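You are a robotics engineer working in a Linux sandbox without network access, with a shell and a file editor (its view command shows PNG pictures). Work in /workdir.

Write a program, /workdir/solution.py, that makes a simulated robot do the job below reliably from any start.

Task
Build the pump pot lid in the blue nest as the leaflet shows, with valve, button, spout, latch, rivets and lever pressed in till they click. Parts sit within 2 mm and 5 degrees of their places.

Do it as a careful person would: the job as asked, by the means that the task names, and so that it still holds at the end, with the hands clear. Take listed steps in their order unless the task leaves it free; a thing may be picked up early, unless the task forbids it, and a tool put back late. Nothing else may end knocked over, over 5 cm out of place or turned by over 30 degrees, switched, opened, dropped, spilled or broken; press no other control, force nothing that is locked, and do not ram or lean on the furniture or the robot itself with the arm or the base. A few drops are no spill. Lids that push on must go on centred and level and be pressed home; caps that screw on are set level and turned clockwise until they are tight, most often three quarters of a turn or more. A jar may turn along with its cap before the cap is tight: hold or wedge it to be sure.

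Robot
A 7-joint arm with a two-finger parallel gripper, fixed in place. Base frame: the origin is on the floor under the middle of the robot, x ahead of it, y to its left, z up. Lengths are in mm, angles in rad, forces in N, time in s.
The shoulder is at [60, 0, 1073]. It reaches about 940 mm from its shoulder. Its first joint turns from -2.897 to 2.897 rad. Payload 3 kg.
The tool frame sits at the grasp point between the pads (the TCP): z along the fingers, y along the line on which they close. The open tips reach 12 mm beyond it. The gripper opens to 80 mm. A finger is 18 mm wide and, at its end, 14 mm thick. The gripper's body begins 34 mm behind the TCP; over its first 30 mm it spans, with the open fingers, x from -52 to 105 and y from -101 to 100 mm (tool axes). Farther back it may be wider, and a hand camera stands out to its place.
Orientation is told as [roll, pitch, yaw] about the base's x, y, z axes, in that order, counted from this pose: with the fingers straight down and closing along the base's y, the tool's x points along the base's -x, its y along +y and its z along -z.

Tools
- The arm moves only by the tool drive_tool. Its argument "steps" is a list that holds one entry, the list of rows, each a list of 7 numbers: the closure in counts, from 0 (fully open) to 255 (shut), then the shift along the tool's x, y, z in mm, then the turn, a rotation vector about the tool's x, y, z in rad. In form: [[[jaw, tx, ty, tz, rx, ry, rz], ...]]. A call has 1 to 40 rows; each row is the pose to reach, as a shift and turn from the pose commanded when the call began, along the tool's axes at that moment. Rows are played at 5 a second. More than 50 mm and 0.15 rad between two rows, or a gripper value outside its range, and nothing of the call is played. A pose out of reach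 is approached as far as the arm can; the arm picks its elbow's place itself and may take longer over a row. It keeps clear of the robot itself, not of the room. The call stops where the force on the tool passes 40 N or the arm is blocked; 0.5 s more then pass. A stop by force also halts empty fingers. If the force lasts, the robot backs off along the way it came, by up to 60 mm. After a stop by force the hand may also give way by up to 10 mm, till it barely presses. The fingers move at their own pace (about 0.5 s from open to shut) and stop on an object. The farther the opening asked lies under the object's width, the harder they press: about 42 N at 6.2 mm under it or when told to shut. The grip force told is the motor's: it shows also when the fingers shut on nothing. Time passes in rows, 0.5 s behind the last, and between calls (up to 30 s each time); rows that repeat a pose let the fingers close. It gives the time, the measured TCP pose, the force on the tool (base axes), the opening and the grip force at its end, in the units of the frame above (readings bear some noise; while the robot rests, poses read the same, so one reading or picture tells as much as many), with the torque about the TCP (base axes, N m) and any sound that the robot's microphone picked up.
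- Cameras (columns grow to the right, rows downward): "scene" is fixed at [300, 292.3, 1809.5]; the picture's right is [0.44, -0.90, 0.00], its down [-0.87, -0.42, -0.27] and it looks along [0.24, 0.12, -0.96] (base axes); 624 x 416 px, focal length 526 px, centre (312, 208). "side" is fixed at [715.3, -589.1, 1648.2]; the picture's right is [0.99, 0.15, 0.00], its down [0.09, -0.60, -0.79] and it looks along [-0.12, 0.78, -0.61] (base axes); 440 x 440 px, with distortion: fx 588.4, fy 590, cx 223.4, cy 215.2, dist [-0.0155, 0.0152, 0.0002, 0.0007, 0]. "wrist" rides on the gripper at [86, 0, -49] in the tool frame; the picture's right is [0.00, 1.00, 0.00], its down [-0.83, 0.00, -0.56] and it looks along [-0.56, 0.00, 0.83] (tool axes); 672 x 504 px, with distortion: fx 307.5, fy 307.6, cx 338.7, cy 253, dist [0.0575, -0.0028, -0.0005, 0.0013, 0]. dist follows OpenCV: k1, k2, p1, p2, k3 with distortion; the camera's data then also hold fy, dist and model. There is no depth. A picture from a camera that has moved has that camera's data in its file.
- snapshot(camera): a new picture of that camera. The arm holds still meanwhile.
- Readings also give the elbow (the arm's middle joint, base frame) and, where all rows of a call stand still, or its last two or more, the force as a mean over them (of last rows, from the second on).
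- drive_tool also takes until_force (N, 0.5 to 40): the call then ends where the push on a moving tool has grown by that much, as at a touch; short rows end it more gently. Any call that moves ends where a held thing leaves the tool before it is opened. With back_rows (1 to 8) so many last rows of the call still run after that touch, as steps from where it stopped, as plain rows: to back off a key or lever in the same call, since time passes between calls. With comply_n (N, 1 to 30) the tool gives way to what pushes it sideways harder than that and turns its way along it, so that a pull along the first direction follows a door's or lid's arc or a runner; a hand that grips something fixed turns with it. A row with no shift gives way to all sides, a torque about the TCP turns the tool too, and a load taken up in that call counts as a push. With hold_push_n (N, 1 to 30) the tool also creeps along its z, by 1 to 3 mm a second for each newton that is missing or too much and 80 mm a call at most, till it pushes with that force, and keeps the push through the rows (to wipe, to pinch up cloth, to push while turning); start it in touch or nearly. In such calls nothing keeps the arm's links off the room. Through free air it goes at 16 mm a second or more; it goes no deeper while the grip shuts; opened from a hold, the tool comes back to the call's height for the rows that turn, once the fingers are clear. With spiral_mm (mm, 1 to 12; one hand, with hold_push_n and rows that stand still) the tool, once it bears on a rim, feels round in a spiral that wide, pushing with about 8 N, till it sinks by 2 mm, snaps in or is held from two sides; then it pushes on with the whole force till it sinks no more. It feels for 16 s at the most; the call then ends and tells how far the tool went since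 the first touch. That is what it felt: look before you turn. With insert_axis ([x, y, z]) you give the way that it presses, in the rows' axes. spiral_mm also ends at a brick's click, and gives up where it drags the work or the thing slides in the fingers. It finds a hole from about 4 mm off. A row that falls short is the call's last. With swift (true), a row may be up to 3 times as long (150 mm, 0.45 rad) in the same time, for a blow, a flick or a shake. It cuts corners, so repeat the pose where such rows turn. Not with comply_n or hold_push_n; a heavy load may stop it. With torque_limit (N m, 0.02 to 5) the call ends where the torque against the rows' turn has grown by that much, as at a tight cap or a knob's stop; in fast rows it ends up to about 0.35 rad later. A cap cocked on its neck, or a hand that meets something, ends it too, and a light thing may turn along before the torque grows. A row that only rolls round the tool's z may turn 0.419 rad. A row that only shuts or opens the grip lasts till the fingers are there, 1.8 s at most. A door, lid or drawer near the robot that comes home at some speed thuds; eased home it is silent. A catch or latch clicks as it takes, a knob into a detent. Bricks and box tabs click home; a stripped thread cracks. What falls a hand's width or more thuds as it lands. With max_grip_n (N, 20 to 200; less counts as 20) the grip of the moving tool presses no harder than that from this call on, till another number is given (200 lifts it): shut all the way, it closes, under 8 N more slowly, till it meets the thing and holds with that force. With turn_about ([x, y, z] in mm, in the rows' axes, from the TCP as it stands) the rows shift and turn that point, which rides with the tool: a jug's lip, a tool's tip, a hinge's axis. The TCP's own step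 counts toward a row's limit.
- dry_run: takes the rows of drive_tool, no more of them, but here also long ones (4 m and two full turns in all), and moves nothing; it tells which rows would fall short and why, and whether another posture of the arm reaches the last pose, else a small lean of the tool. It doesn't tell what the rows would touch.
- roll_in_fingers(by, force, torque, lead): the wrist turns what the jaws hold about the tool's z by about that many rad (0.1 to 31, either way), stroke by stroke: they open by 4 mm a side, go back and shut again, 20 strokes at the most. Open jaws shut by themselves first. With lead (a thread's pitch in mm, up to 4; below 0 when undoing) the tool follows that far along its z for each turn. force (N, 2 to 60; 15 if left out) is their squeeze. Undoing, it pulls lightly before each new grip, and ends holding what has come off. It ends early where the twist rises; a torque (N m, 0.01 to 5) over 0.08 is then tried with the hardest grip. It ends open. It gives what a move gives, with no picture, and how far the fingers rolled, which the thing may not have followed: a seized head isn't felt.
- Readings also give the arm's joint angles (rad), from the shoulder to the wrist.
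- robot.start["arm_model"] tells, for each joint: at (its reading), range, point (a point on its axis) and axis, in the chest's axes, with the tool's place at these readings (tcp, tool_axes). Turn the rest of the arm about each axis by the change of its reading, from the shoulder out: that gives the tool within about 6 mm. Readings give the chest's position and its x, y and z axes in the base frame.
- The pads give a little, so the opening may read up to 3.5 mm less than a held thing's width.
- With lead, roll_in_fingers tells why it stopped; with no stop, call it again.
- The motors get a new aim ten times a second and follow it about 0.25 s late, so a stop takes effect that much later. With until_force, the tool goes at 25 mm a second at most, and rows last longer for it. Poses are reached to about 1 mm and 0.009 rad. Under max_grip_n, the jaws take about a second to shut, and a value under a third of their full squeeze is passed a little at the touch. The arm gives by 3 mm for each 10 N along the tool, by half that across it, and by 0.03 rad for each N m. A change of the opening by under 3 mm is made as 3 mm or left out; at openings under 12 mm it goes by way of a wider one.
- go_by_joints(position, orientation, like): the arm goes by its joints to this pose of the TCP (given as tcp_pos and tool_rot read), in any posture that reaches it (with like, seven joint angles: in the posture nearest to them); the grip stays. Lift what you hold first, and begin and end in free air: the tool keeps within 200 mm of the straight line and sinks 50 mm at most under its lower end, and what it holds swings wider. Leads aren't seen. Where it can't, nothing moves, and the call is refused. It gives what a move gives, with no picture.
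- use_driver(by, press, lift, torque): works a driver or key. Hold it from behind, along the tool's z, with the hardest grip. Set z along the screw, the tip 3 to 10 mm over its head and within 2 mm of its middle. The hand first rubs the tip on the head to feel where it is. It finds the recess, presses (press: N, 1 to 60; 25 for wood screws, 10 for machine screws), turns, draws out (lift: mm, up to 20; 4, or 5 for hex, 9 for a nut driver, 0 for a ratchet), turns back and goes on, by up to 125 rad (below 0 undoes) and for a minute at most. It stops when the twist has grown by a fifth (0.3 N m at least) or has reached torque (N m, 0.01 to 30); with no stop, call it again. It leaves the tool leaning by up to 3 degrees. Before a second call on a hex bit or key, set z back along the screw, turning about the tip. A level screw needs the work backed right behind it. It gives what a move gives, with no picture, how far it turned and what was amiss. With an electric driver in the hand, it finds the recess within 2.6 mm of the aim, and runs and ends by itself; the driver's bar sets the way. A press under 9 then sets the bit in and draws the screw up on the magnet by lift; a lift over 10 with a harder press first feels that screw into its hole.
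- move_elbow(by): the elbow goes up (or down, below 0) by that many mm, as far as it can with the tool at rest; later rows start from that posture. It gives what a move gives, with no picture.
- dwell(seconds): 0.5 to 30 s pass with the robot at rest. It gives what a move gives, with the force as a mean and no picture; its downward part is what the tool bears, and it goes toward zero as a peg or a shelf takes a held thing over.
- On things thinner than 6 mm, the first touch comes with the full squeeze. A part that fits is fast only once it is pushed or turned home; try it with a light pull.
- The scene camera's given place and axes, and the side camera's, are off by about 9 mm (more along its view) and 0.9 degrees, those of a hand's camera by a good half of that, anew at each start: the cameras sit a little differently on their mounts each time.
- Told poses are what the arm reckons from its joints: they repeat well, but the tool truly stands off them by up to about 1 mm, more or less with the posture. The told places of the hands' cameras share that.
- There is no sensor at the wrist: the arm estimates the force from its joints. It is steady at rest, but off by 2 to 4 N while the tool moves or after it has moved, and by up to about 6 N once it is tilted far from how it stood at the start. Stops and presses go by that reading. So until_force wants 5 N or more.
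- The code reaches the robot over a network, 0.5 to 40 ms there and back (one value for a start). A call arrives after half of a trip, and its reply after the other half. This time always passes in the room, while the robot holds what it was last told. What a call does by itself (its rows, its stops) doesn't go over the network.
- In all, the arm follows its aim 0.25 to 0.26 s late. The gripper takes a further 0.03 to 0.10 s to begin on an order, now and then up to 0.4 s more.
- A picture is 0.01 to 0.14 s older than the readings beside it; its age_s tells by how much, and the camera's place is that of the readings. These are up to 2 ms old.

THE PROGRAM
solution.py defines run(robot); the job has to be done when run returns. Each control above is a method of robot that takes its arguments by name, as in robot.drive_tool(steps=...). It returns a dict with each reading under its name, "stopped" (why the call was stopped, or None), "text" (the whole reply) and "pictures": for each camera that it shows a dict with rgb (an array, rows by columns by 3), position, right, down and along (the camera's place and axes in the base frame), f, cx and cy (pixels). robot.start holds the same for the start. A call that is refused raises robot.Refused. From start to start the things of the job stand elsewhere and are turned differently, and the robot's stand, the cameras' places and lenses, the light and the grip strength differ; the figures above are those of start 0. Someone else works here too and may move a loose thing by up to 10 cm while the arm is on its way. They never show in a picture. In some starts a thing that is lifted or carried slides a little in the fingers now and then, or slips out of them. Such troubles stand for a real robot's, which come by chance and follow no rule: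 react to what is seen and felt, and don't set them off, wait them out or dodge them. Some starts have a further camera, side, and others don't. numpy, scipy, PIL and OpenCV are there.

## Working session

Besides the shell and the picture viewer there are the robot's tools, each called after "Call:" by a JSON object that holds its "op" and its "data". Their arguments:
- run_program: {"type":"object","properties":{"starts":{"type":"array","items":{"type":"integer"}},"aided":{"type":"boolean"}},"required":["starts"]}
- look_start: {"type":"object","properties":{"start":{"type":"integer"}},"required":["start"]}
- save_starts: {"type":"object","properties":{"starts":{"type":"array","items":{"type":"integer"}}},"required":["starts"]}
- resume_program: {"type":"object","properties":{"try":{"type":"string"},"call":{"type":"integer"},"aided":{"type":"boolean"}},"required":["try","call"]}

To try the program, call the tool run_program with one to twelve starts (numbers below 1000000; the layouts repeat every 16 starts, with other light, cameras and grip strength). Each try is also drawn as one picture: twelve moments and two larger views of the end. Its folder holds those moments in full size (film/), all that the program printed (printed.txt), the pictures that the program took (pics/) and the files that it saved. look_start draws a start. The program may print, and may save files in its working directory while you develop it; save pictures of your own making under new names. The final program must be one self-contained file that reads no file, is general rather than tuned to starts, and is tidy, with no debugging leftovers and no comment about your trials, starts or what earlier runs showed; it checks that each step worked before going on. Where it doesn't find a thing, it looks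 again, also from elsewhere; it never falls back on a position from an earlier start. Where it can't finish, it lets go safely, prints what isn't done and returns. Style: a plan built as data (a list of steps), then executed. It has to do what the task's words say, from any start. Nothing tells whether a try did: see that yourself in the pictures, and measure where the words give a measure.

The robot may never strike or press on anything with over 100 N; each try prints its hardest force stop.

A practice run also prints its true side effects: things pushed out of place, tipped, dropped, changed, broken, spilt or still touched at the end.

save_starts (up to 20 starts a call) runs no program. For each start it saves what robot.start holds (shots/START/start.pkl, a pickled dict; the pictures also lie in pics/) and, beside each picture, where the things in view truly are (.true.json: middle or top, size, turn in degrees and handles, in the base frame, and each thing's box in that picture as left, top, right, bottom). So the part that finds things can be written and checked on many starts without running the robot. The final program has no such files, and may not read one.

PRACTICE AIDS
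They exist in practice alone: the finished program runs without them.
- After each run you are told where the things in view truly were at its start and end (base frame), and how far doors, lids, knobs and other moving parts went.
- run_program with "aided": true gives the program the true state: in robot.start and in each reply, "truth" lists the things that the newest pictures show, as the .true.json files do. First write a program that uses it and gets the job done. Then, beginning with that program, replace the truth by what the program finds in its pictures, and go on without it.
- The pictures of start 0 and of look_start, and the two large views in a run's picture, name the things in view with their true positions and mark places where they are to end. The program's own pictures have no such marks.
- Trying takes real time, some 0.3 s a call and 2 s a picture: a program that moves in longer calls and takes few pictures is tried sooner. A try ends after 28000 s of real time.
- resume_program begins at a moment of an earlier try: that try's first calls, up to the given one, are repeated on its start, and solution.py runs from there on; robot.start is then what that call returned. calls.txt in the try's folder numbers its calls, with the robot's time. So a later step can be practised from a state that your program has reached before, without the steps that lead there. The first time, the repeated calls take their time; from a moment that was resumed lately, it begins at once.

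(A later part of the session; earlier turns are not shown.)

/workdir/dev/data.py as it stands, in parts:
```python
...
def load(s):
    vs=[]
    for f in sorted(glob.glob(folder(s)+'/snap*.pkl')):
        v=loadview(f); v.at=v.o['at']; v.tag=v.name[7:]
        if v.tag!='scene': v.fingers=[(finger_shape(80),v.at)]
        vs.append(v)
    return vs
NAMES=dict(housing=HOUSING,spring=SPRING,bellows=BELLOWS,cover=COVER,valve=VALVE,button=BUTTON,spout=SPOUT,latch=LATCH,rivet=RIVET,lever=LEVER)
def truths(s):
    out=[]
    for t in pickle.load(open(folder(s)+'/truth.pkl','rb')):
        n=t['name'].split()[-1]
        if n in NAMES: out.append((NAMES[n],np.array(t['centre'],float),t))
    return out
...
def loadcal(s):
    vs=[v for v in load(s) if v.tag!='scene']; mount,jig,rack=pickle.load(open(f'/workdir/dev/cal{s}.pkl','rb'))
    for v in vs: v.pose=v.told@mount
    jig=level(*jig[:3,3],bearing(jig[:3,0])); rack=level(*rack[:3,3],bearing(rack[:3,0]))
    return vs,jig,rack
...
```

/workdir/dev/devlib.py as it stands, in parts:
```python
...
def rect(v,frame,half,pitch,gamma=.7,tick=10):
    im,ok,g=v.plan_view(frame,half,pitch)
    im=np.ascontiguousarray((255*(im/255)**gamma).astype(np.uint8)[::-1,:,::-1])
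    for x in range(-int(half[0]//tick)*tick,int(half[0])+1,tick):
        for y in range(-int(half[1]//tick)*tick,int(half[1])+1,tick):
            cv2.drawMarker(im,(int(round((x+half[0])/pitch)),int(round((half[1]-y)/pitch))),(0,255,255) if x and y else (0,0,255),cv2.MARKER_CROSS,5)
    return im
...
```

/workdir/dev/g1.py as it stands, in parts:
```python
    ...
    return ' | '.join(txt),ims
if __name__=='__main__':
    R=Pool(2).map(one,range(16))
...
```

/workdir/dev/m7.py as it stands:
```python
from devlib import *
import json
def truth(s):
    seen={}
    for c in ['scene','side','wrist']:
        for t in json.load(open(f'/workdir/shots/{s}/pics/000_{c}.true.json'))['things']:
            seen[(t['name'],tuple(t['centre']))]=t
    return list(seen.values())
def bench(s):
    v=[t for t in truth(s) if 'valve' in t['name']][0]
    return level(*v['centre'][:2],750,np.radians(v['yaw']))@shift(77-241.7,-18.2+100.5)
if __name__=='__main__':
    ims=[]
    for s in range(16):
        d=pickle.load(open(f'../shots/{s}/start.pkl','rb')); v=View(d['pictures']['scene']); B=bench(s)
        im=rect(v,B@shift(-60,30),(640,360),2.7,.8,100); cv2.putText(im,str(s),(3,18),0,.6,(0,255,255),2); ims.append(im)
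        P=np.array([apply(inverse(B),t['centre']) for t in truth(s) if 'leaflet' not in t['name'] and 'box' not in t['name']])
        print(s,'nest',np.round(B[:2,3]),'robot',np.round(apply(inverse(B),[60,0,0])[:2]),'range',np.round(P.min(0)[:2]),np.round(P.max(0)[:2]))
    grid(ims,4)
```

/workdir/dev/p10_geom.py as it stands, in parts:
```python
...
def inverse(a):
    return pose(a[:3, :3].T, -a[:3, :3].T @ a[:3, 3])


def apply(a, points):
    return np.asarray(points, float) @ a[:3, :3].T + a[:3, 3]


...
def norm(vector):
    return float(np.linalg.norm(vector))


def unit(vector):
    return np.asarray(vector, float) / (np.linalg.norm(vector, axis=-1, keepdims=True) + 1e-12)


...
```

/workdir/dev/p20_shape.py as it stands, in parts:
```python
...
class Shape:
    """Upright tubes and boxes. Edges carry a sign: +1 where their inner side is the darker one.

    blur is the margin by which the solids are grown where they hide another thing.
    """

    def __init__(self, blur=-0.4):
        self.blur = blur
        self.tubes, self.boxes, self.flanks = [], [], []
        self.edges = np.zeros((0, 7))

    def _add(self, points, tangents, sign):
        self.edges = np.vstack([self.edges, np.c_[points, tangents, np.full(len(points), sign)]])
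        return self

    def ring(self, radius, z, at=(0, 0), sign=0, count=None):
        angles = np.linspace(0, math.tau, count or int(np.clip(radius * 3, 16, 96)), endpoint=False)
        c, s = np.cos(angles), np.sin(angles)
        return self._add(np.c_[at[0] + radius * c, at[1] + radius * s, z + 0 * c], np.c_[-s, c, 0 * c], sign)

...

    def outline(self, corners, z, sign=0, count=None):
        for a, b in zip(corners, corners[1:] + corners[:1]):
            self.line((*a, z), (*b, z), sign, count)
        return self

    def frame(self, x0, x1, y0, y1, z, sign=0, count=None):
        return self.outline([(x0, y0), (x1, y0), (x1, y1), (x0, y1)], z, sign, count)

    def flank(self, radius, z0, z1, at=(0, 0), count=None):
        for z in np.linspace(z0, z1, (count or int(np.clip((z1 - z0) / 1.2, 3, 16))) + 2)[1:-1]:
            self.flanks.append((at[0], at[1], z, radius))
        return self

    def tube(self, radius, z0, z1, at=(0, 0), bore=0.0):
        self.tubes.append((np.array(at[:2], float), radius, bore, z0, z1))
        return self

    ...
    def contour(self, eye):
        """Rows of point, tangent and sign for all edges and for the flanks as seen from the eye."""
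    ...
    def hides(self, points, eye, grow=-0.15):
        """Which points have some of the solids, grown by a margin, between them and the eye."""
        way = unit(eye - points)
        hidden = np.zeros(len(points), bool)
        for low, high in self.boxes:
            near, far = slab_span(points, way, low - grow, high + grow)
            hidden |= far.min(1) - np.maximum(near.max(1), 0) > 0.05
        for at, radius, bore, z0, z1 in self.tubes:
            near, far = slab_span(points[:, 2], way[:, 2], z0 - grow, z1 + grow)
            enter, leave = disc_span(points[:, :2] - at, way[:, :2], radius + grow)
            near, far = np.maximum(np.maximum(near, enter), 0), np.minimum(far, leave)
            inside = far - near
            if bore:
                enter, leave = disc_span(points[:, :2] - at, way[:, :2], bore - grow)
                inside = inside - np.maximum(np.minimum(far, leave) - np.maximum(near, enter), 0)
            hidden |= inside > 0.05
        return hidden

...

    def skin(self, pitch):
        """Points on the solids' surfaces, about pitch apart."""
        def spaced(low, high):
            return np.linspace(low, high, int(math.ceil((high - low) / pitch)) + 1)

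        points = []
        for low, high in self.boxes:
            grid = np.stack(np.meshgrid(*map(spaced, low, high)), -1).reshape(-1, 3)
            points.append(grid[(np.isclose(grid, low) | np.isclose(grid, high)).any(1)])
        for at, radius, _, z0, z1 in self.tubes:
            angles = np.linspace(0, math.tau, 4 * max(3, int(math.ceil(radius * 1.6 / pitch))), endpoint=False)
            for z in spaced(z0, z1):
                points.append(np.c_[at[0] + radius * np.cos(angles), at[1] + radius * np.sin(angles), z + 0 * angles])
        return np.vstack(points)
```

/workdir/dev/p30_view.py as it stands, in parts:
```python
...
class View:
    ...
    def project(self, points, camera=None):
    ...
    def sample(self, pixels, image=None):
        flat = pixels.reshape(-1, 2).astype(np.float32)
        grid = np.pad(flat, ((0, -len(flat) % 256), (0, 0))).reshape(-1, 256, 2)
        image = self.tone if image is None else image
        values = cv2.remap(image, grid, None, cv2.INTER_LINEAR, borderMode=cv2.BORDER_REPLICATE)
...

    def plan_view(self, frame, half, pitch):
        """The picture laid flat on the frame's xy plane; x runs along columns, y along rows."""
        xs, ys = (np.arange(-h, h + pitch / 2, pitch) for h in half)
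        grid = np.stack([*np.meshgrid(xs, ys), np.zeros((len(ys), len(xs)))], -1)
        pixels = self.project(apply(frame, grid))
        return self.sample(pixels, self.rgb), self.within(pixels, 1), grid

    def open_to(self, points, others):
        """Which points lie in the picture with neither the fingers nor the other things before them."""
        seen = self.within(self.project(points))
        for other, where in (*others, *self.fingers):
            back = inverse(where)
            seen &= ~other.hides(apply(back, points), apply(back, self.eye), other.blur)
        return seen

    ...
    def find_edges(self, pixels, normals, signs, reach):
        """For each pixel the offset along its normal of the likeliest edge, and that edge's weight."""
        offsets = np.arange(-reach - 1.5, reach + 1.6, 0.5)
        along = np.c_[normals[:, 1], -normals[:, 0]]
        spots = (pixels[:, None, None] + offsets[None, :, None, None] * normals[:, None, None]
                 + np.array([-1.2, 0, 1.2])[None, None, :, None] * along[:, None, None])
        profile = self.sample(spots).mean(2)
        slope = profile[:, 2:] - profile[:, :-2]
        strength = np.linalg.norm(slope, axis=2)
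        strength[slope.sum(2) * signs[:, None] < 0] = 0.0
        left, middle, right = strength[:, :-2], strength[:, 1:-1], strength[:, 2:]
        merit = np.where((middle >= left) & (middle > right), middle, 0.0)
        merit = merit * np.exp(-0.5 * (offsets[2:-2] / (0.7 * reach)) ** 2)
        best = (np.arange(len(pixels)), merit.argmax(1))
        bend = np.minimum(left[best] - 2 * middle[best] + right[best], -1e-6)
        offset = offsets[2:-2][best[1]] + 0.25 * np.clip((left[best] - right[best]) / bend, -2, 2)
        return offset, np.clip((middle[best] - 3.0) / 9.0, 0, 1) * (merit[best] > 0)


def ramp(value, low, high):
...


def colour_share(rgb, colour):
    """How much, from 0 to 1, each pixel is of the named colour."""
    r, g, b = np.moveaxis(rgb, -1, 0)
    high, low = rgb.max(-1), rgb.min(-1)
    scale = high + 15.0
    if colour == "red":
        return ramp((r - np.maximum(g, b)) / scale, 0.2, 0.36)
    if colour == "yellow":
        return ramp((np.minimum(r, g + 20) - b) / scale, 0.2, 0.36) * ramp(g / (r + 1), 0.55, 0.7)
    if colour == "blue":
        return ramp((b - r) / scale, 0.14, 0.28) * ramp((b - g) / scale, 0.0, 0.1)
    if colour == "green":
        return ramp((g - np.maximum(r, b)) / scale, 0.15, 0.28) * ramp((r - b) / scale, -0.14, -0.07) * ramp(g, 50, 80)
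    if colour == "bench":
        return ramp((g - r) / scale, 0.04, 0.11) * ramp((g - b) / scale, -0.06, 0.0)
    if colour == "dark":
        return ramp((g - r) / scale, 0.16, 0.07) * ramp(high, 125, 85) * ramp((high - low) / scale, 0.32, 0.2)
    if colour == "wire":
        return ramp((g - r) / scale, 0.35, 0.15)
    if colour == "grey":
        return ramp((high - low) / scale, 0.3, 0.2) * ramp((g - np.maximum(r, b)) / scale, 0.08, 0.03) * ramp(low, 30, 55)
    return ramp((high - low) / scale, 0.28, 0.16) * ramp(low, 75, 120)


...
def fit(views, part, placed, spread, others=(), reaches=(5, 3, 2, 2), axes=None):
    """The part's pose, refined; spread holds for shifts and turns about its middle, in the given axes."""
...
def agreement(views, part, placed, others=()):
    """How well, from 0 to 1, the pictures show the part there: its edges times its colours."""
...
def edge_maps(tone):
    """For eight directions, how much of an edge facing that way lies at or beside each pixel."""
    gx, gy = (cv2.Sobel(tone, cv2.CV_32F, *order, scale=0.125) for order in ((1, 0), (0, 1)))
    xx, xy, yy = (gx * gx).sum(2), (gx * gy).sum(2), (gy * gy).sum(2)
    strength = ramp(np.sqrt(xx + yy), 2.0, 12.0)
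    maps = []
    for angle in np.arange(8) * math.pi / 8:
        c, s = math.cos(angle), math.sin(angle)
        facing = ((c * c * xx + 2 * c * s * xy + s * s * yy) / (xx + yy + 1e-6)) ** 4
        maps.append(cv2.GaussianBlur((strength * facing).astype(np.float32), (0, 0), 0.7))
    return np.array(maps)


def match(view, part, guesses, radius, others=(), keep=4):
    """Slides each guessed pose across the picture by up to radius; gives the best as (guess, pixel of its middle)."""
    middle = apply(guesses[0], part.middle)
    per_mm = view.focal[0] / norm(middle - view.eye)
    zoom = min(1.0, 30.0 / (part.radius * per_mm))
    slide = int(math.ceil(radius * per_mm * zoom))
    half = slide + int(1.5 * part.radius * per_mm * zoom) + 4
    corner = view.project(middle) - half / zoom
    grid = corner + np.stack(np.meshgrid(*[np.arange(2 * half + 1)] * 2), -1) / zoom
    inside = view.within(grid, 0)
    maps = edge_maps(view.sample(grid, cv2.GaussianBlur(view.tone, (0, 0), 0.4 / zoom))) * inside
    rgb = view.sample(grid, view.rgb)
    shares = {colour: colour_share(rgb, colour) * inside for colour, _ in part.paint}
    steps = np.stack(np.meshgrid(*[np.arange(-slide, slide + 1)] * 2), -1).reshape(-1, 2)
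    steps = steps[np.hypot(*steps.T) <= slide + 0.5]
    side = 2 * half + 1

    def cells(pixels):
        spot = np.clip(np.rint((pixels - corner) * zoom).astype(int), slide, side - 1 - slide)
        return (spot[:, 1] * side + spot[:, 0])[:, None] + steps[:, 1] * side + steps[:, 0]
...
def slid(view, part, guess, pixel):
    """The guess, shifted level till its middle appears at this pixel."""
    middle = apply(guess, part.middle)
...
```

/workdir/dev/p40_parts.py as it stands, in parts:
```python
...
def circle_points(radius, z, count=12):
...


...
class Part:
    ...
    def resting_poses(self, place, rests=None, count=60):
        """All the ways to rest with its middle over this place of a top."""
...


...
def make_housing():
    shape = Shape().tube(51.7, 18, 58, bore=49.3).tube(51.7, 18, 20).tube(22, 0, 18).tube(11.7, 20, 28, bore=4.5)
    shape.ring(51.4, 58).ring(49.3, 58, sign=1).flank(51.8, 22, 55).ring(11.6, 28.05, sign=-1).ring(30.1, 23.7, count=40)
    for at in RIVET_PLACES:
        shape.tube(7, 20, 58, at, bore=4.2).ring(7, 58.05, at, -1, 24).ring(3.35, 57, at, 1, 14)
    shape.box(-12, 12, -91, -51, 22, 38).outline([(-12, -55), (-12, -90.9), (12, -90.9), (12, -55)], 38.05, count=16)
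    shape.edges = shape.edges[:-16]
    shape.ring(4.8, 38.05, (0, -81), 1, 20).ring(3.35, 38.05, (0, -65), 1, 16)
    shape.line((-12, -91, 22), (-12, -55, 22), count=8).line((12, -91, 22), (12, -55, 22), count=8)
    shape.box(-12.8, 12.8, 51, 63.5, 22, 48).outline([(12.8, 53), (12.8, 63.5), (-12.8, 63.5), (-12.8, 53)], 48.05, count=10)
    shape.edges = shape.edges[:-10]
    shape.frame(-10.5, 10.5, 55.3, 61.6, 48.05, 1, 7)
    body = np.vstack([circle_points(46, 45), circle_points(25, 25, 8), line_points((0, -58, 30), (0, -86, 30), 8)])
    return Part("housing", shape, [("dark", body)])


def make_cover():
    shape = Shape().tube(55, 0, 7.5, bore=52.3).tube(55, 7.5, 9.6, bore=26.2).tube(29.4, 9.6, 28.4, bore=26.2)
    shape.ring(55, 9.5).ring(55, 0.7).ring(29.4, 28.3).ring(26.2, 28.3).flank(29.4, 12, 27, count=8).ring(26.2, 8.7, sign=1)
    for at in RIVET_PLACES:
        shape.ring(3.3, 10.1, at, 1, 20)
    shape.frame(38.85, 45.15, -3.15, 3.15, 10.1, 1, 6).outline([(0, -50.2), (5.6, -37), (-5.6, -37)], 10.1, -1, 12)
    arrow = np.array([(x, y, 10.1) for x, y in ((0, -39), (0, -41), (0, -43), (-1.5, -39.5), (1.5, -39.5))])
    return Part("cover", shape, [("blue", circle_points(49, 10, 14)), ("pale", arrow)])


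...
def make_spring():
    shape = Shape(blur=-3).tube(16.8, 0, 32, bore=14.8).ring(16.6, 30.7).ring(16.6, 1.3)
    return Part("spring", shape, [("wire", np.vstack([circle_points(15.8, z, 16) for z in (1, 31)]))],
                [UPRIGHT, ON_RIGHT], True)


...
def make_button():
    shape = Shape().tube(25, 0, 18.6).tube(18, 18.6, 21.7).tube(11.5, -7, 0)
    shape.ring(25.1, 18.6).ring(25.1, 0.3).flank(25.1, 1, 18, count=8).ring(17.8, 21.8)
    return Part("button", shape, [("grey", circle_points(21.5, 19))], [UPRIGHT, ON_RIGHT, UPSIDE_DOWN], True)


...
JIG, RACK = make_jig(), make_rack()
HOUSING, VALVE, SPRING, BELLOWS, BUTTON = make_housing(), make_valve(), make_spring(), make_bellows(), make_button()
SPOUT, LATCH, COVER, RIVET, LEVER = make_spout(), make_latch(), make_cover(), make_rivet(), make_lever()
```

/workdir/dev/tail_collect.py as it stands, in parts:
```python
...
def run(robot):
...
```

View /tmp/a.png

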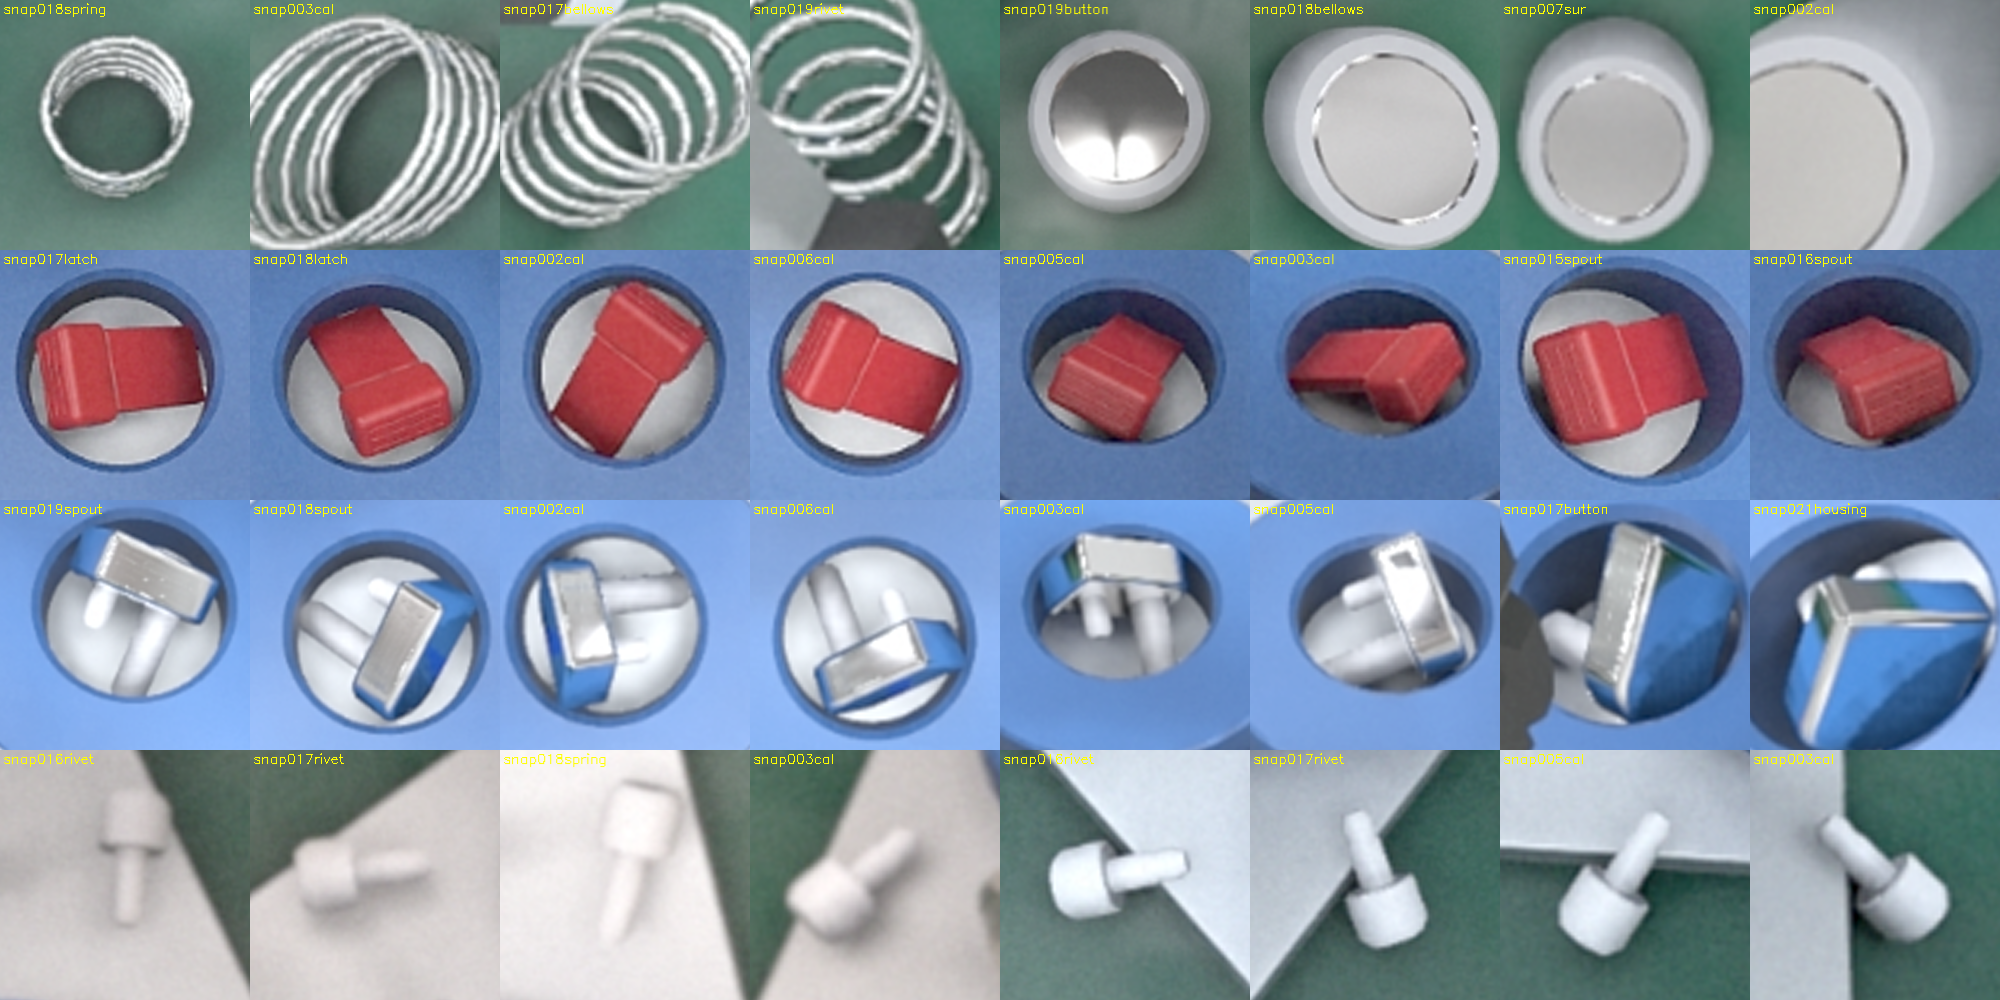

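```bash
cd /workdir/dev; python - <<'E'
import re
s=open('p20_shape.py').read()
s=s.replace('''    blur is the margin by which the solids are grown where they hide another thing.
    """

    def __init__(self, blur=-0.4):
        self.blur = blur
''','''    blur is the margin by which the solids are grown where they hide another thing.
    """

    def __init__(self, blur=-0.4, see_through=False):
        self.blur, self.see_through = blur, see_through
''')
s=s.replace('''    def outline(self, corners, z, sign=0, count=None):
        for a, b in zip(corners, corners[1:] + corners[:1]):''','''    def outline(self, corners, z, sign=0, count=None):
        for a, b in zip(corners, corners[1:]):''')
s=s.replace("[(x0, y0), (x1, y0), (x1, y1), (x0, y1)], z, sign, count)","[(x0, y0), (x1, y0), (x1, y1), (x0, y1), (x0, y0)], z, sign, count)")
s=s.replace('''        hidden = np.zeros(len(points), bool)
        for low''','''        hidden = np.zeros(len(points), bool)
        if self.see_through:
            return hidden
        for low''')
s=s[:s.index('    def skin(self, pitch):')]+'''    def skins(self, pitch):
        """For each solid, points on its surface about pitch apart."""
        def spaced(low, high):
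            return np.linspace(low, high, int(math.ceil((high - low) / pitch)) + 1)

        for low, high in self.boxes:
            grid = np.stack(np.meshgrid(*map(spaced, low, high)), -1).reshape(-1, 3)
            yield grid[(np.isclose(grid, low) | np.isclose(grid, high)).any(1)]
        for at, radius, _, z0, z1 in self.tubes:
            angles = np.linspace(0, math.tau, 4 * max(4, int(math.ceil(radius * 1.6 / pitch))), endpoint=False)
            yield np.vstack([np.c_[at[0] + radius * np.cos(angles), at[1] + radius * np.sin(angles), z + 0 * angles]
                             for z in spaced(z0, z1)])

    def skin(self, pitch):
        return np.vstack(list(self.skins(pitch)))
'''
open('p20_shape.py','w').write(s)
s=open('p40_parts.py').read()
s=s.replace("    shape.edges = shape.edges[:-16]\n","").replace("    shape.edges = shape.edges[:-10]\n","")
s=s.replace(".outline([(0, -50.2), (5.6, -37), (-5.6, -37)], 10.1, -1, 12)","\n    shape.outline([(0, -50.2), (5.6, -37), (-5.6, -37), (0, -50.2)], 10.1, -1, 12)")
s=s.replace('''    shape = Shape(blur=-3).tube(16.8, 0, 32, bore=14.8).ring(16.6, 30.7).ring(16.6, 1.3)
''','''    shape = Shape(see_through=True).tube(16.8, 0, 32, bore=14.8)
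    shape.ring(16.8, 30.7, sign=-1).ring(14.8, 30.7, sign=1).ring(16.8, 1.3, sign=-1, count=24).ring(14.8, 1.3, sign=1, count=24)
''')
s=s.replace(".ring(17.8, 21.8)\n",".ring(17.8, 21.8)\n    shape.ring(11.5, -7).flank(11.5, -7, 0)\n")
open('p40_parts.py','w').write(s)
s=open('p30_view.py').read()
s=s[:s.index('    def plan_view')]+'''    def uncovered(self, others):
        """The picture's mask of what neither the fingers nor the other things may cover."""
        mask = np.ones(self.rgb.shape[:2], np.float32)
        for shape, where in (*others, *self.fingers):
            for points in shape.skins(25.0):
                hull = cv2.convexHull(np.rint(self.project(apply(where, points))).astype(np.int32))
                cv2.fillConvexPoly(mask, hull, 0.0)
        return cv2.erode(mask, np.ones((3, 3)))

'''+s[s.index('    def open_to'):]
open('p30_view.py','w').write(s)
s=open('devlib.py').read()
s=s.replace("    im,ok,g=v.plan_view(frame,half,pitch)\n","    xs,ys=(np.arange(-h,h+pitch/2,pitch) for h in half); g=np.stack([*np.meshgrid(xs,ys),np.zeros((len(ys),len(xs)))],-1); im=v.sample(v.project(apply(frame,g)),v.rgb)\n")
open('devlib.py','w').write(s)
E
cat > g2.py <<'E'
from data import *
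# colour statistics at true poses
import collections
S=collections.defaultdict(list)
for s in range(16):
    vs,jig,rack=loadcal(s); gt=pickle.load(open(f'gt{s}.pkl','rb')); fixed=[(JIG.shape,jig),(RACK.shape,rack)]
    for p,T in [(NAMES[n],T) for n,T in gt]+[(JIG,jig),(RACK,rack)]:
        for v in vs[1:10]:
            for col,pts in p.paint:
                q=apply(T,pts); q=q[v.open_to(q,fixed if p not in(JIG,RACK) else ())]
                if len(q)>3:
                    rgb=v.sample(v.project(q),v.rgb); S[p.name,col].append(np.r_[np.median(rgb,0),colour_share(rgb,col).mean()])
    for v in vs[1:10]:
        q=apply(jig,np.random.rand(300,3)*[700,380,0]-[350,200,0]); q=q[v.open_to(q,fixed+[(NAMES[n].shape,T) for n,T in gt])]
        rgb=v.sample(v.project(q),v.rgb)
        S['bench','bench']+=list(np.c_[rgb,colour_share(rgb,'bench')][::5])
        for col in('dark','green','grey','pale','wire','blue'): S['bench',col].append(np.r_[np.median(rgb,0),colour_share(rgb,col).mean()])
for k,a in S.items():
    a=np.array(a); o=np.argsort(a[:,3]); print(k,'share pct',np.round(np.percentile(a[:,3],[1,10,50,90,99]),2),'worst',np.round(a[o[len(o)//100],:3]),'best',np.round(a[o[-2],:3]),'bright',np.round(np.percentile(a[:,:3].max(1),[1,50,99])))
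E
python g2.py
```

```text
('housing', 'dark') share pct [0.56 0.81 0.96 1.   1.  ] worst [ 9. 16. 16.] best [38. 36. 35.] bright [13. 28. 82.]
('bellows', 'pale') share pct [0.53 0.75 0.92 1.   1.  ] worst [99. 99. 96.] best [214. 213. 216.] bright [103. 234. 255.]
('cover', 'blue') share pct [0.9 1.  1.  1.  1. ] worst [ 58. 113. 155.] best [ 84. 169. 253.] bright [154. 216. 255.]
('cover', 'pale') share pct [0.   0.06 1.   1.   1.  ] worst [15. 45. 71.] best [205. 220. 232.] bright [ 69. 247. 255.]
('valve', 'green') share pct [0.9 1.  1.  1.  1. ] worst [ 66. 132.  67.] best [ 66. 144.  71.] bright [104. 157. 239.]
('button', 'grey') share pct [0.69 1.   1.   1.   1.  ] worst [57. 62. 67.] best [123. 133. 143.] bright [ 61. 132. 201.]
('spout', 'pale') share pct [0.48 1.   1.   1.   1.  ] worst [ 89.  92. 101.] best [222. 223. 237.] bright [116. 230. 255.]
('latch', 'red') share pct [0.74 1.   1.   1.   1.  ] worst [57. 27. 38.] best [233.  93. 100.] bright [117. 198. 254.]
('rivet', 'pale') share pct [0.83 0.99 1.   1.   1.  ] worst [180. 187. 212.] best [253. 255. 255.] bright [161. 229. 255.]
('lever', 'yellow') share pct [1. 1. 1. 1. 1.] worst [255. 241. 101.] best [244. 222.  98.] bright [125. 223. 255.]
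('jig', 'blue') share pct [1. 1. 1. 1. 1.] worst [ 96. 145. 231.] best [ 94. 134. 204.] bright [140. 194. 254.]
('jig', 'pale') share pct [0.75 0.86 1.   1.   1.  ] worst [162. 164. 168.] best [222. 238. 251.] bright [150. 218. 255.]
('rack', 'grey') share pct [1. 1. 1. 1. 1.] worst [126. 135. 149.] best [111. 120. 138.] bright [ 92. 120. 154.]
('bench', 'bench') share pct [0.27 1.   1.   1.   1.  ] worst [17. 50. 53.] best [48. 82. 74.] bright [ 36.  82. 124.]
('bench', 'dark') share pct [0.   0.   0.   0.02 0.04] worst [51. 91. 78.] best [51. 81. 66.] bright [ 58.  83. 110.]
('bench', 'green') share pct [0.   0.   0.   0.01 0.01] worst [ 60. 105.  89.] best [51. 80. 64.] bright [ 58.  83. 110.]
('bench', 'grey') share pct [0.   0.   0.03 0.11 0.18] worst [48. 78. 64.] best [48. 79. 69.] bright [ 58.  83. 110.]
('bench', 'pale') share pct [0.   0.   0.01 0.03 0.05] worst [42. 84. 69.] best [ 62. 101.  84.] bright [ 58.  83. 110.]
('bench', 'wire') share pct [0.05 0.08 0.21 0.32 0.42] worst [48. 94. 77.] best [53. 78. 64.] bright [ 58.  83. 110.]
('bench', 'blue') share pct [0.   0.   0.   0.01 0.03] worst [56. 98. 82.] best [51. 80. 64.] bright [ 58.  83. 110.]
```

```bash
cd /workdir/dev; python - <<'E'
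s=open('p30_view.py').read()
s=s.replace("        return ramp((g - r) / scale, 0.35, 0.15)\n","        return ramp((g - r) / scale, 0.22, 0.1) * ramp(low, 45, 80)\n")
s=s.replace("        return offset, np.clip((middle[best] - 3.0) / 9.0, 0, 1) * (merit[best] > 0)","        return offset, ramp(middle[best], 2.5, 9.0) * (merit[best] > 0)")
s=s.replace('''    maps = edge_maps(view.sample(grid, cv2.GaussianBlur(view.tone, (0, 0), 0.4 / zoom))) * inside
''','''    maps = edge_maps(view.sample(grid, cv2.GaussianBlur(view.tone, (0, 0), 0.4 / zoom))) * inside
''')
s=s.replace("strength = ramp(np.sqrt(xx + yy), 2.0, 12.0)","strength = ramp(np.sqrt(xx + yy), 1.2, 6.0)")
open('p30_view.py','w').write(s)
s=open('p20_shape.py').read()
s=s.replace('''    def skins(self''','''    def height(self, points):
        """The top of the solids over each point; 0 beside them."""
        top = np.zeros(points.shape[:-1])
        for low, high in self.boxes:
            top = np.maximum(top, high[2] * ((points[..., :2] > low[:2]) & (points[..., :2] < high[:2])).all(-1))
        for at, radius, bore, _, z1 in self.tubes:
            r = np.linalg.norm(points[..., :2] - at, axis=-1)
            top = np.maximum(top, z1 * ((r >= bore) & (r < radius)))
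        return top

    def skins(self''')
open('p20_shape.py','w').write(s)
E
cat > p60_bench.py <<'E'


# ---------------------------------------------------------------------------
# What is known of the bench, and finding things on it
# ---------------------------------------------------------------------------

WORK_AREA = ((-560, 560), (-280, 360))
CELL = 2.5
SURE, LIKELY = 0.62, 0.42


class Thing:
    """A part at a place, with the pictures that show it there."""

    def __init__(self, part, where, views=(), score=1.0):
        self.part, self.pose, self.views, self.score = part, where, list(views), score

    @property
    def middle(self):
        return apply(self.pose, self.part.middle)

    @property
    def skin(self):
        return apply(self.pose, self.part.skin)

    def distance(self, points):
        return self.part.shape.distance(apply(inverse(self.pose), points))


def disc(radius):
    return cv2.getStructuringElement(cv2.MORPH_ELLIPSE, (2 * int(radius / CELL) + 1,) * 2)


def peaks(image, apart, least, count):
    image, found = image.copy(), []
    while len(found) < count and image.max() > least:
        row, column = np.unravel_index(image.argmax(), image.shape)
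        found.append((row, column))
        cv2.circle(image, (int(column), int(row)), int(apart), 0.0, -1)
    return found


class Bench:
    def __init__(self, jig, rack):
        self.jig, self.rack = Thing(JIG, jig), Thing(RACK, rack)
        self.things = [self.jig, self.rack]
        self.top = jig[2, 3]
        xs, ys = np.meshgrid(*(np.arange(low, high, CELL) for low, high in WORK_AREA))
        self.grid = apply(jig, np.stack([xs, ys, 0 * xs], -1))
        self.relief = self.height(self.grid) - self.top
        self.area = np.ones(xs.shape, bool)
        self.room = self.foreign = np.zeros(xs.shape, np.float32)

    def solids(self, *but):
        return [(thing.part.shape, thing.pose) for thing in self.things if thing not in but]

    def height(self, points):
        """The height of the bench, the jig or the rack under each point."""
        return self.top + np.maximum(*(thing.part.shape.height(apply(inverse(thing.pose), points))
                                       for thing in (self.jig, self.rack)))

    def cells(self, points):
        local = apply(inverse(self.jig.pose), points)
        return tuple(np.clip((local[..., axis] - WORK_AREA[axis][0]) / CELL, 0, size - 1).astype(int)
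                     for axis, size in zip((1, 0), self.area.shape))

    def plan_of(self, views, colour, lift, others):
        """For each view, how much of this colour it shows over each cell, and how well it sees the cell."""
        surface = self.grid + Z * np.asarray(lift)[..., None]
        shares, weights = [], []
        for view in views:
            pixels = view.project(surface)
            steepness = (unit(view.eye - surface)[..., 2]).astype(np.float32)
            shares.append(view.sample(pixels, colour_share(view.rgb, colour)))
            weights.append(view.sample(pixels, view.uncovered(others)) * view.within(pixels, 2) * steepness ** 3)
        return np.array(shares), np.array(weights)

    def chart(self, views):
        """Notes where the bench is bare, and how high the things that are no part of the job may be."""
        shares, weights = self.plan_of(views, "bench", 0.0, self.solids())
        seen = weights > 0.05
        bare = cv2.medianBlur(((shares > 0.5) & seen).any(0).astype(np.uint8), 5)
        for thing in self.things:
            cv2.fillConvexPoly(bare, cv2.convexHull(np.array(self.cells(thing.skin)[::-1], np.int32).T), 1)
        bare = cv2.morphologyEx(bare, cv2.MORPH_CLOSE, disc(8))
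        _, labels = cv2.connectedComponents(bare)
        bare = (labels == labels[self.cells(self.jig.middle)]).astype(np.uint8)
        rim = int(80 / CELL)
        self.area = cv2.morphologyEx(np.pad(bare, rim), cv2.MORPH_CLOSE, disc(70))[rim:-rim, rim:-rim] > 0
        self.room = cv2.distanceTransform(np.pad(bare, 1), cv2.DIST_L2, 5)[1:-1, 1:-1] * CELL
        within = cv2.fillConvexPoly(np.zeros_like(bare), cv2.convexHull(cv2.findNonZero(bare)), 1)
        within = cv2.erode(within, disc(15), borderValue=0)
        within[self.cells(self.jig.middle)[0]:] = cv2.dilate(within, np.ones((301, 1)))[self.cells(self.jig.middle)[0]:]
        depth = cv2.distanceTransform(1 - bare, cv2.DIST_L2, 5) * CELL
        self.foreign = np.where((bare == 0) & (within > 0), np.minimum(15 + 1.6 * depth, 300), 0).astype(np.float32)

    def good_views(self, views, part, place, others, count):
        """The views that show this place best."""
        ring = place + np.vstack([circle_points(0.5 * part.radius, 0, 6), np.zeros(3)])
        merits = [view.open_to(ring, others).mean() ** 3 * unit(view.eye - place)[2] / norm(view.eye - place)
                  for view in views]
        return [views[k] for k in np.argsort(merits)[::-1][:count] if merits[k] > 1e-4]

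    def gap(self, part, where):
        """How far the part is off the nearest top; below 0 if it is sunk into one."""
        skin = apply(where, part.skin)
        return float(np.min([skin[:, 2] - self.top, self.jig.distance(skin), self.rack.distance(skin)]))

    def settle(self, views, part, guess, others):
        """The guess fitted to the views: resting flat if that suits them, else leaning."""
        flat = fit(views, part, guess, (5, 5, 0.8, 0.01, 0.01, 0.2), others)
        options = [Thing(part, flat, views, agreement(views, part, flat, others))]
        if len(views) > 1 and (self.height(apply(guess, part.skin)) > self.top + 5).any():
            leaning = fit(views, part, guess, (5, 5, 5, 0.3, 0.3, 0.3), others, (6, 4, 3, 2, 2, 2))
            options.append(Thing(part, leaning, views, agreement(views, part, leaning, others) - 0.04))
        for option in options:
            option.score *= 1 - 0.5 * ramp(abs(self.gap(part, option.pose)), 2.0, 5.0)
        return max(options, key=lambda option: option.score)

    def examine(self, views, part, place, radius, others, rests=None, keep=3):
        """The best way in which the part could lie near this place."""
        floor = np.r_[place[:2], self.height(place)]
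        views = self.good_views(views, part, floor + Z * apply(part.rests[0], part.middle)[2], others, 4)
        guesses = part.resting_poses(floor, rests)
        found = [self.settle(views, part, slid(views[0], part, guess, pixel), others)
                 for guess, pixel in (match(views[0], part, guesses, radius, others, keep) if views else ())]
        return max(found, key=lambda thing: thing.score, default=None)

    def likely_places(self, views, part):
        """Places over the bare bench that show the part's colour; a bold colour counts on the fixtures too."""
        colour = part.paint[0][0]
        bold = colour in ("red", "yellow", "green")
        others = self.solids(self.jig, self.rack) if bold else self.solids()
        lift = apply(part.rests[0], part.middle)[2] + (self.relief if bold else 0.0)
        shares, weights = self.plan_of(views, colour, lift, others)
        amount = ((shares * weights).sum(0) / (weights.sum(0) + 0.05) * self.area).astype(np.float32)
        size = part.radius / CELL
        blobs = cv2.GaussianBlur(amount, (0, 0), 0.5 * size) - 0.8 * cv2.GaussianBlur(amount, (0, 0), 1.2 * size)
        return [self.grid[cell] for cell in peaks(blobs * self.area, 1.2 * size, 0.03, 10)]

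    def fixture_places(self, views, part):
        """Places on the jig and the rack with edges that they don't have of their own."""
        surface = self.grid + Z * (self.relief + 4)[..., None]
        busy, seen = np.zeros((2, *self.area.shape), np.float32)
        for view in views:
            mask = view.uncovered(self.solids(self.jig, self.rack))
            for thing in (self.jig, self.rack):
                for pixel in view.project(apply(thing.pose, thing.part.shape.contour(
                        apply(inverse(thing.pose), view.eye))[:, :3])):
                    cv2.circle(mask, (int(pixel[0]), int(pixel[1])), 4, 0.0, -1)
            pixels = view.project(surface)
            weight = view.sample(pixels, mask) * view.within(pixels) * unit(view.eye - surface)[..., 2] ** 4
            busy += weight * view.sample(pixels, edge_maps(view.tone).max(0))
            seen += weight
        near = cv2.dilate((self.relief > 5).astype(np.uint8), disc(4))
        busy = cv2.GaussianBlur(busy / (seen + 0.3) * near, (0, 0), 0.35 * part.radius / CELL)
        return [self.grid[cell] for cell in peaks(busy * near, part.radius / CELL, 0.02, 24)]

    def overlaps(self, thing):
        return any((other.distance(thing.skin) < -1.5).mean() > 0.05 or norm(other.middle - thing.middle) < 8
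                   for other in self.things[2:] if other is not thing)

    def find(self, views, part, count=1):
        """Adds up to so many of this part that aren't known yet, and returns them."""
        found, doubtful = [], []
        for places_of in (self.likely_places, self.fixture_places):
            for place in places_of(views, part) if len(found) < count else ():
                thing = self.examine(views, part, place, 0.5 * part.radius + 5, self.solids())
                if thing is None or thing.score < LIKELY or self.overlaps(thing):
                    continue
                if thing.score < SURE:
                    doubtful.append(thing)
                    continue
                self.things.append(thing)
                found.append(thing)
                if len(found) == count:
                    break
        for thing in sorted(doubtful, key=lambda thing: -thing.score):
            if len(found) < count and not self.overlaps(thing):
                self.things.append(thing)
                found.append(thing)
        return found
E
cat > d1.py <<'E'
from data import *
from multiprocessing import Pool
def one(s):
    vs,jig,rack=loadcal(s); views=[v for v in vs if v.tag in('cal','sur','rack')]; t=time.time()
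    b=Bench(jig,rack); b.chart(views); txt=[]; tr=truths(s)
    for part,n in ((COVER,1),(HOUSING,1),(BELLOWS,1),(BUTTON,1),(LATCH,1),(LEVER,1),(VALVE,1),(SPRING,1),(SPOUT,1),(RIVET,3)):
        f=b.find(views,part,n)
        for th in f:
            sk=th.skin; e=min(norm(c-th.middle) for p,c,_ in tr if p is part)
            txt.append(f'{part.name[:3]} {th.score:.2f}'+(f' E{e:.0f}' if e>3 else ''))
        if len(f)<n: txt.append('MISSING '+part.name)
    b.chart(views)
    im=np.dstack([b.area*80,np.minimum(b.room*3,255),np.minimum(b.foreign*2,255)]).astype(np.uint8)
    for th in b.things: im[b.cells(th.skin)]=255
    pickle.dump([(th.part.name,th.pose) for th in b.things[2:]],open(f'found{s}.pkl','wb'))
    return ' | '.join(txt)+f' {time.time()-t:.0f}s',np.ascontiguousarray(im[::-1])
if __name__=='__main__':
    S=[int(a) for a in sys.argv[1:]] or range(16)
    R=Pool(2).map(one,S)
    for s,r in zip(S,R): print(s,r[0])
    grid([r[1] for r in R],4)
E
export OMP_NUM_THREADS=1; time python d1.py 0 2 8 13
```

```text
0 cov 0.82 | hou 0.75 | bel 0.81 | but 0.78 | lat 0.76 E3 | lev 0.67 E8 | val 0.46 E9 | MISSING spring | spo 0.78 | riv 0.88 | riv 0.61 E406 | riv 0.53 E242 118s
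2 cov 0.85 | hou 0.78 | bel 0.78 | but 0.79 | lat 0.58 E485 | lev 0.68 E6 | val 0.46 E10 | spr 0.42 E506 | spo 0.83 | riv 0.88 | riv 0.82 | riv 0.86 174s
8 cov 0.63 | hou 0.60 | bel 0.67 | but 0.54 | lat 0.69 | lev 0.62 E6 | MISSING valve | spr 0.42 | spo 0.74 | riv 0.80 | riv 0.79 | riv 0.67 167s
13 cov 0.74 | hou 0.62 | bel 0.84 | but 0.71 | lat 0.74 | lev 0.64 E8 | val 0.46 E10 | MISSING spring | spo 0.54 E237 | riv 0.83 | riv 0.80 | riv 0.56 E643 206s
real	6m21.311s
user	11m1.182s
sys	0m2.834s
```

View /tmp/a.png

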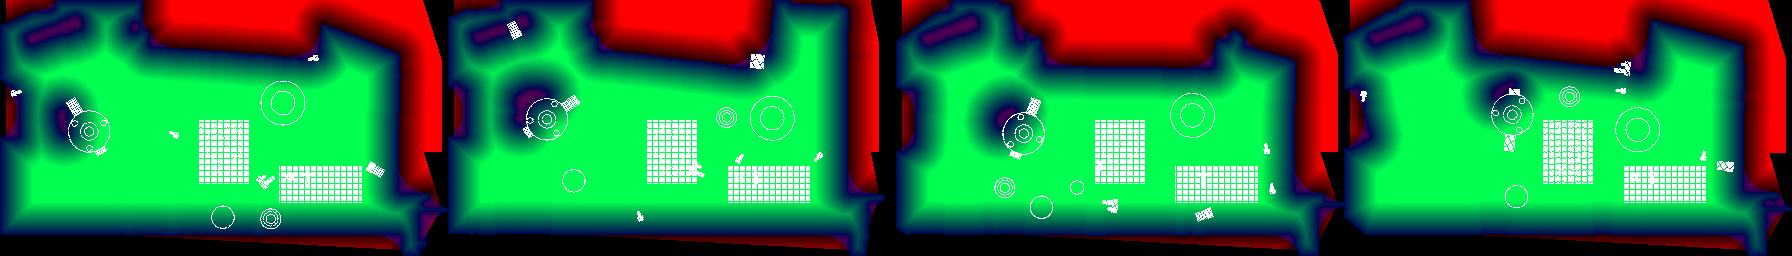

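```bash
cd /workdir/dev; cat > /tmp/x.py <<'E'
import sys; sys.path.insert(0,'/workdir/dev')
from data import *
import cProfile,pstats
vs,jig,rack=loadcal(0); views=[v for v in vs if v.tag in('cal','sur','rack')]
def f():
    b=Bench(jig,rack); b.chart(views)
    b.find(views,COVER); b.find(views,SPOUT); b.find(views,RIVET,3)
cProfile.run('f()','/tmp/p'); pstats.Stats('/tmp/p').sort_stats('cumtime').print_stats(22)
E
OMP_NUM_THREADS=1 python /tmp/x.py | cut -c1-130 | tail -26
```

```text
   ncalls  tottime  percall  cumtime  percall filename:lineno(function)
        1    0.000    0.000   47.301   47.301 {built-in method builtins.exec}
        1    0.000    0.000   47.301   47.301 <string>:1(<module>)
        1    0.001    0.001   47.301   47.301 /tmp/x.py:5(f)
        3    0.004    0.001   46.393   15.464 /workdir/dev/p60_bench.py:163(find)
       44    0.004    0.000   43.193    0.982 /workdir/dev/p60_bench.py:120(examine)
      132    0.006    0.000   23.608    0.179 /workdir/dev/p60_bench.py:109(settle)
     8284    0.296    0.000   23.116    0.003 /workdir/dev/p30_view.py:73(visible)
      204    0.004    0.000   19.229    0.094 /workdir/dev/p30_view.py:171(fit)
      204    0.302    0.001   19.200    0.094 /workdir/dev/p30_view.py:133(adjust)
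       44    1.395    0.032   18.571    0.422 /workdir/dev/p30_view.py:214(match)
     9368    0.364    0.000   18.287    0.002 /workdir/dev/p30_view.py:65(open_to)
    58105    4.261    0.000   17.951    0.000 /workdir/dev/p20_shape.py:88(hides)
   913031    7.707    0.000    7.707    0.000 {method 'reduce' of 'numpy.ufunc' objects}
    59180    3.495    0.000    7.046    0.000 /workdir/dev/p30_view.py:25(project)
   176146    3.708    0.000    6.362    0.000 /workdir/dev/p20_shape.py:13(disc_span)
     6720    0.181    0.000    4.772    0.001 /workdir/dev/p30_view.py:155(misses)
      204    0.035    0.000    4.192    0.021 /workdir/dev/p30_view.py:182(agreement)
   259963    3.648    0.000    3.702    0.000 /workdir/dev/p20_shape.py:7(slab_span)
     3968    1.188    0.000    3.648    0.001 /workdir/dev/p30_view.py:86(find_edges)
   555615    0.379    0.000    3.153    0.000 {method 'sum' of 'numpy.ndarray' objects}
     8262    0.180    0.000    2.875    0.000 /workdir/dev/p30_view.py:80(trace)
        4    0.083    0.021    2.868    0.717 /workdir/dev/p60_bench.py:67(plan_of)
```

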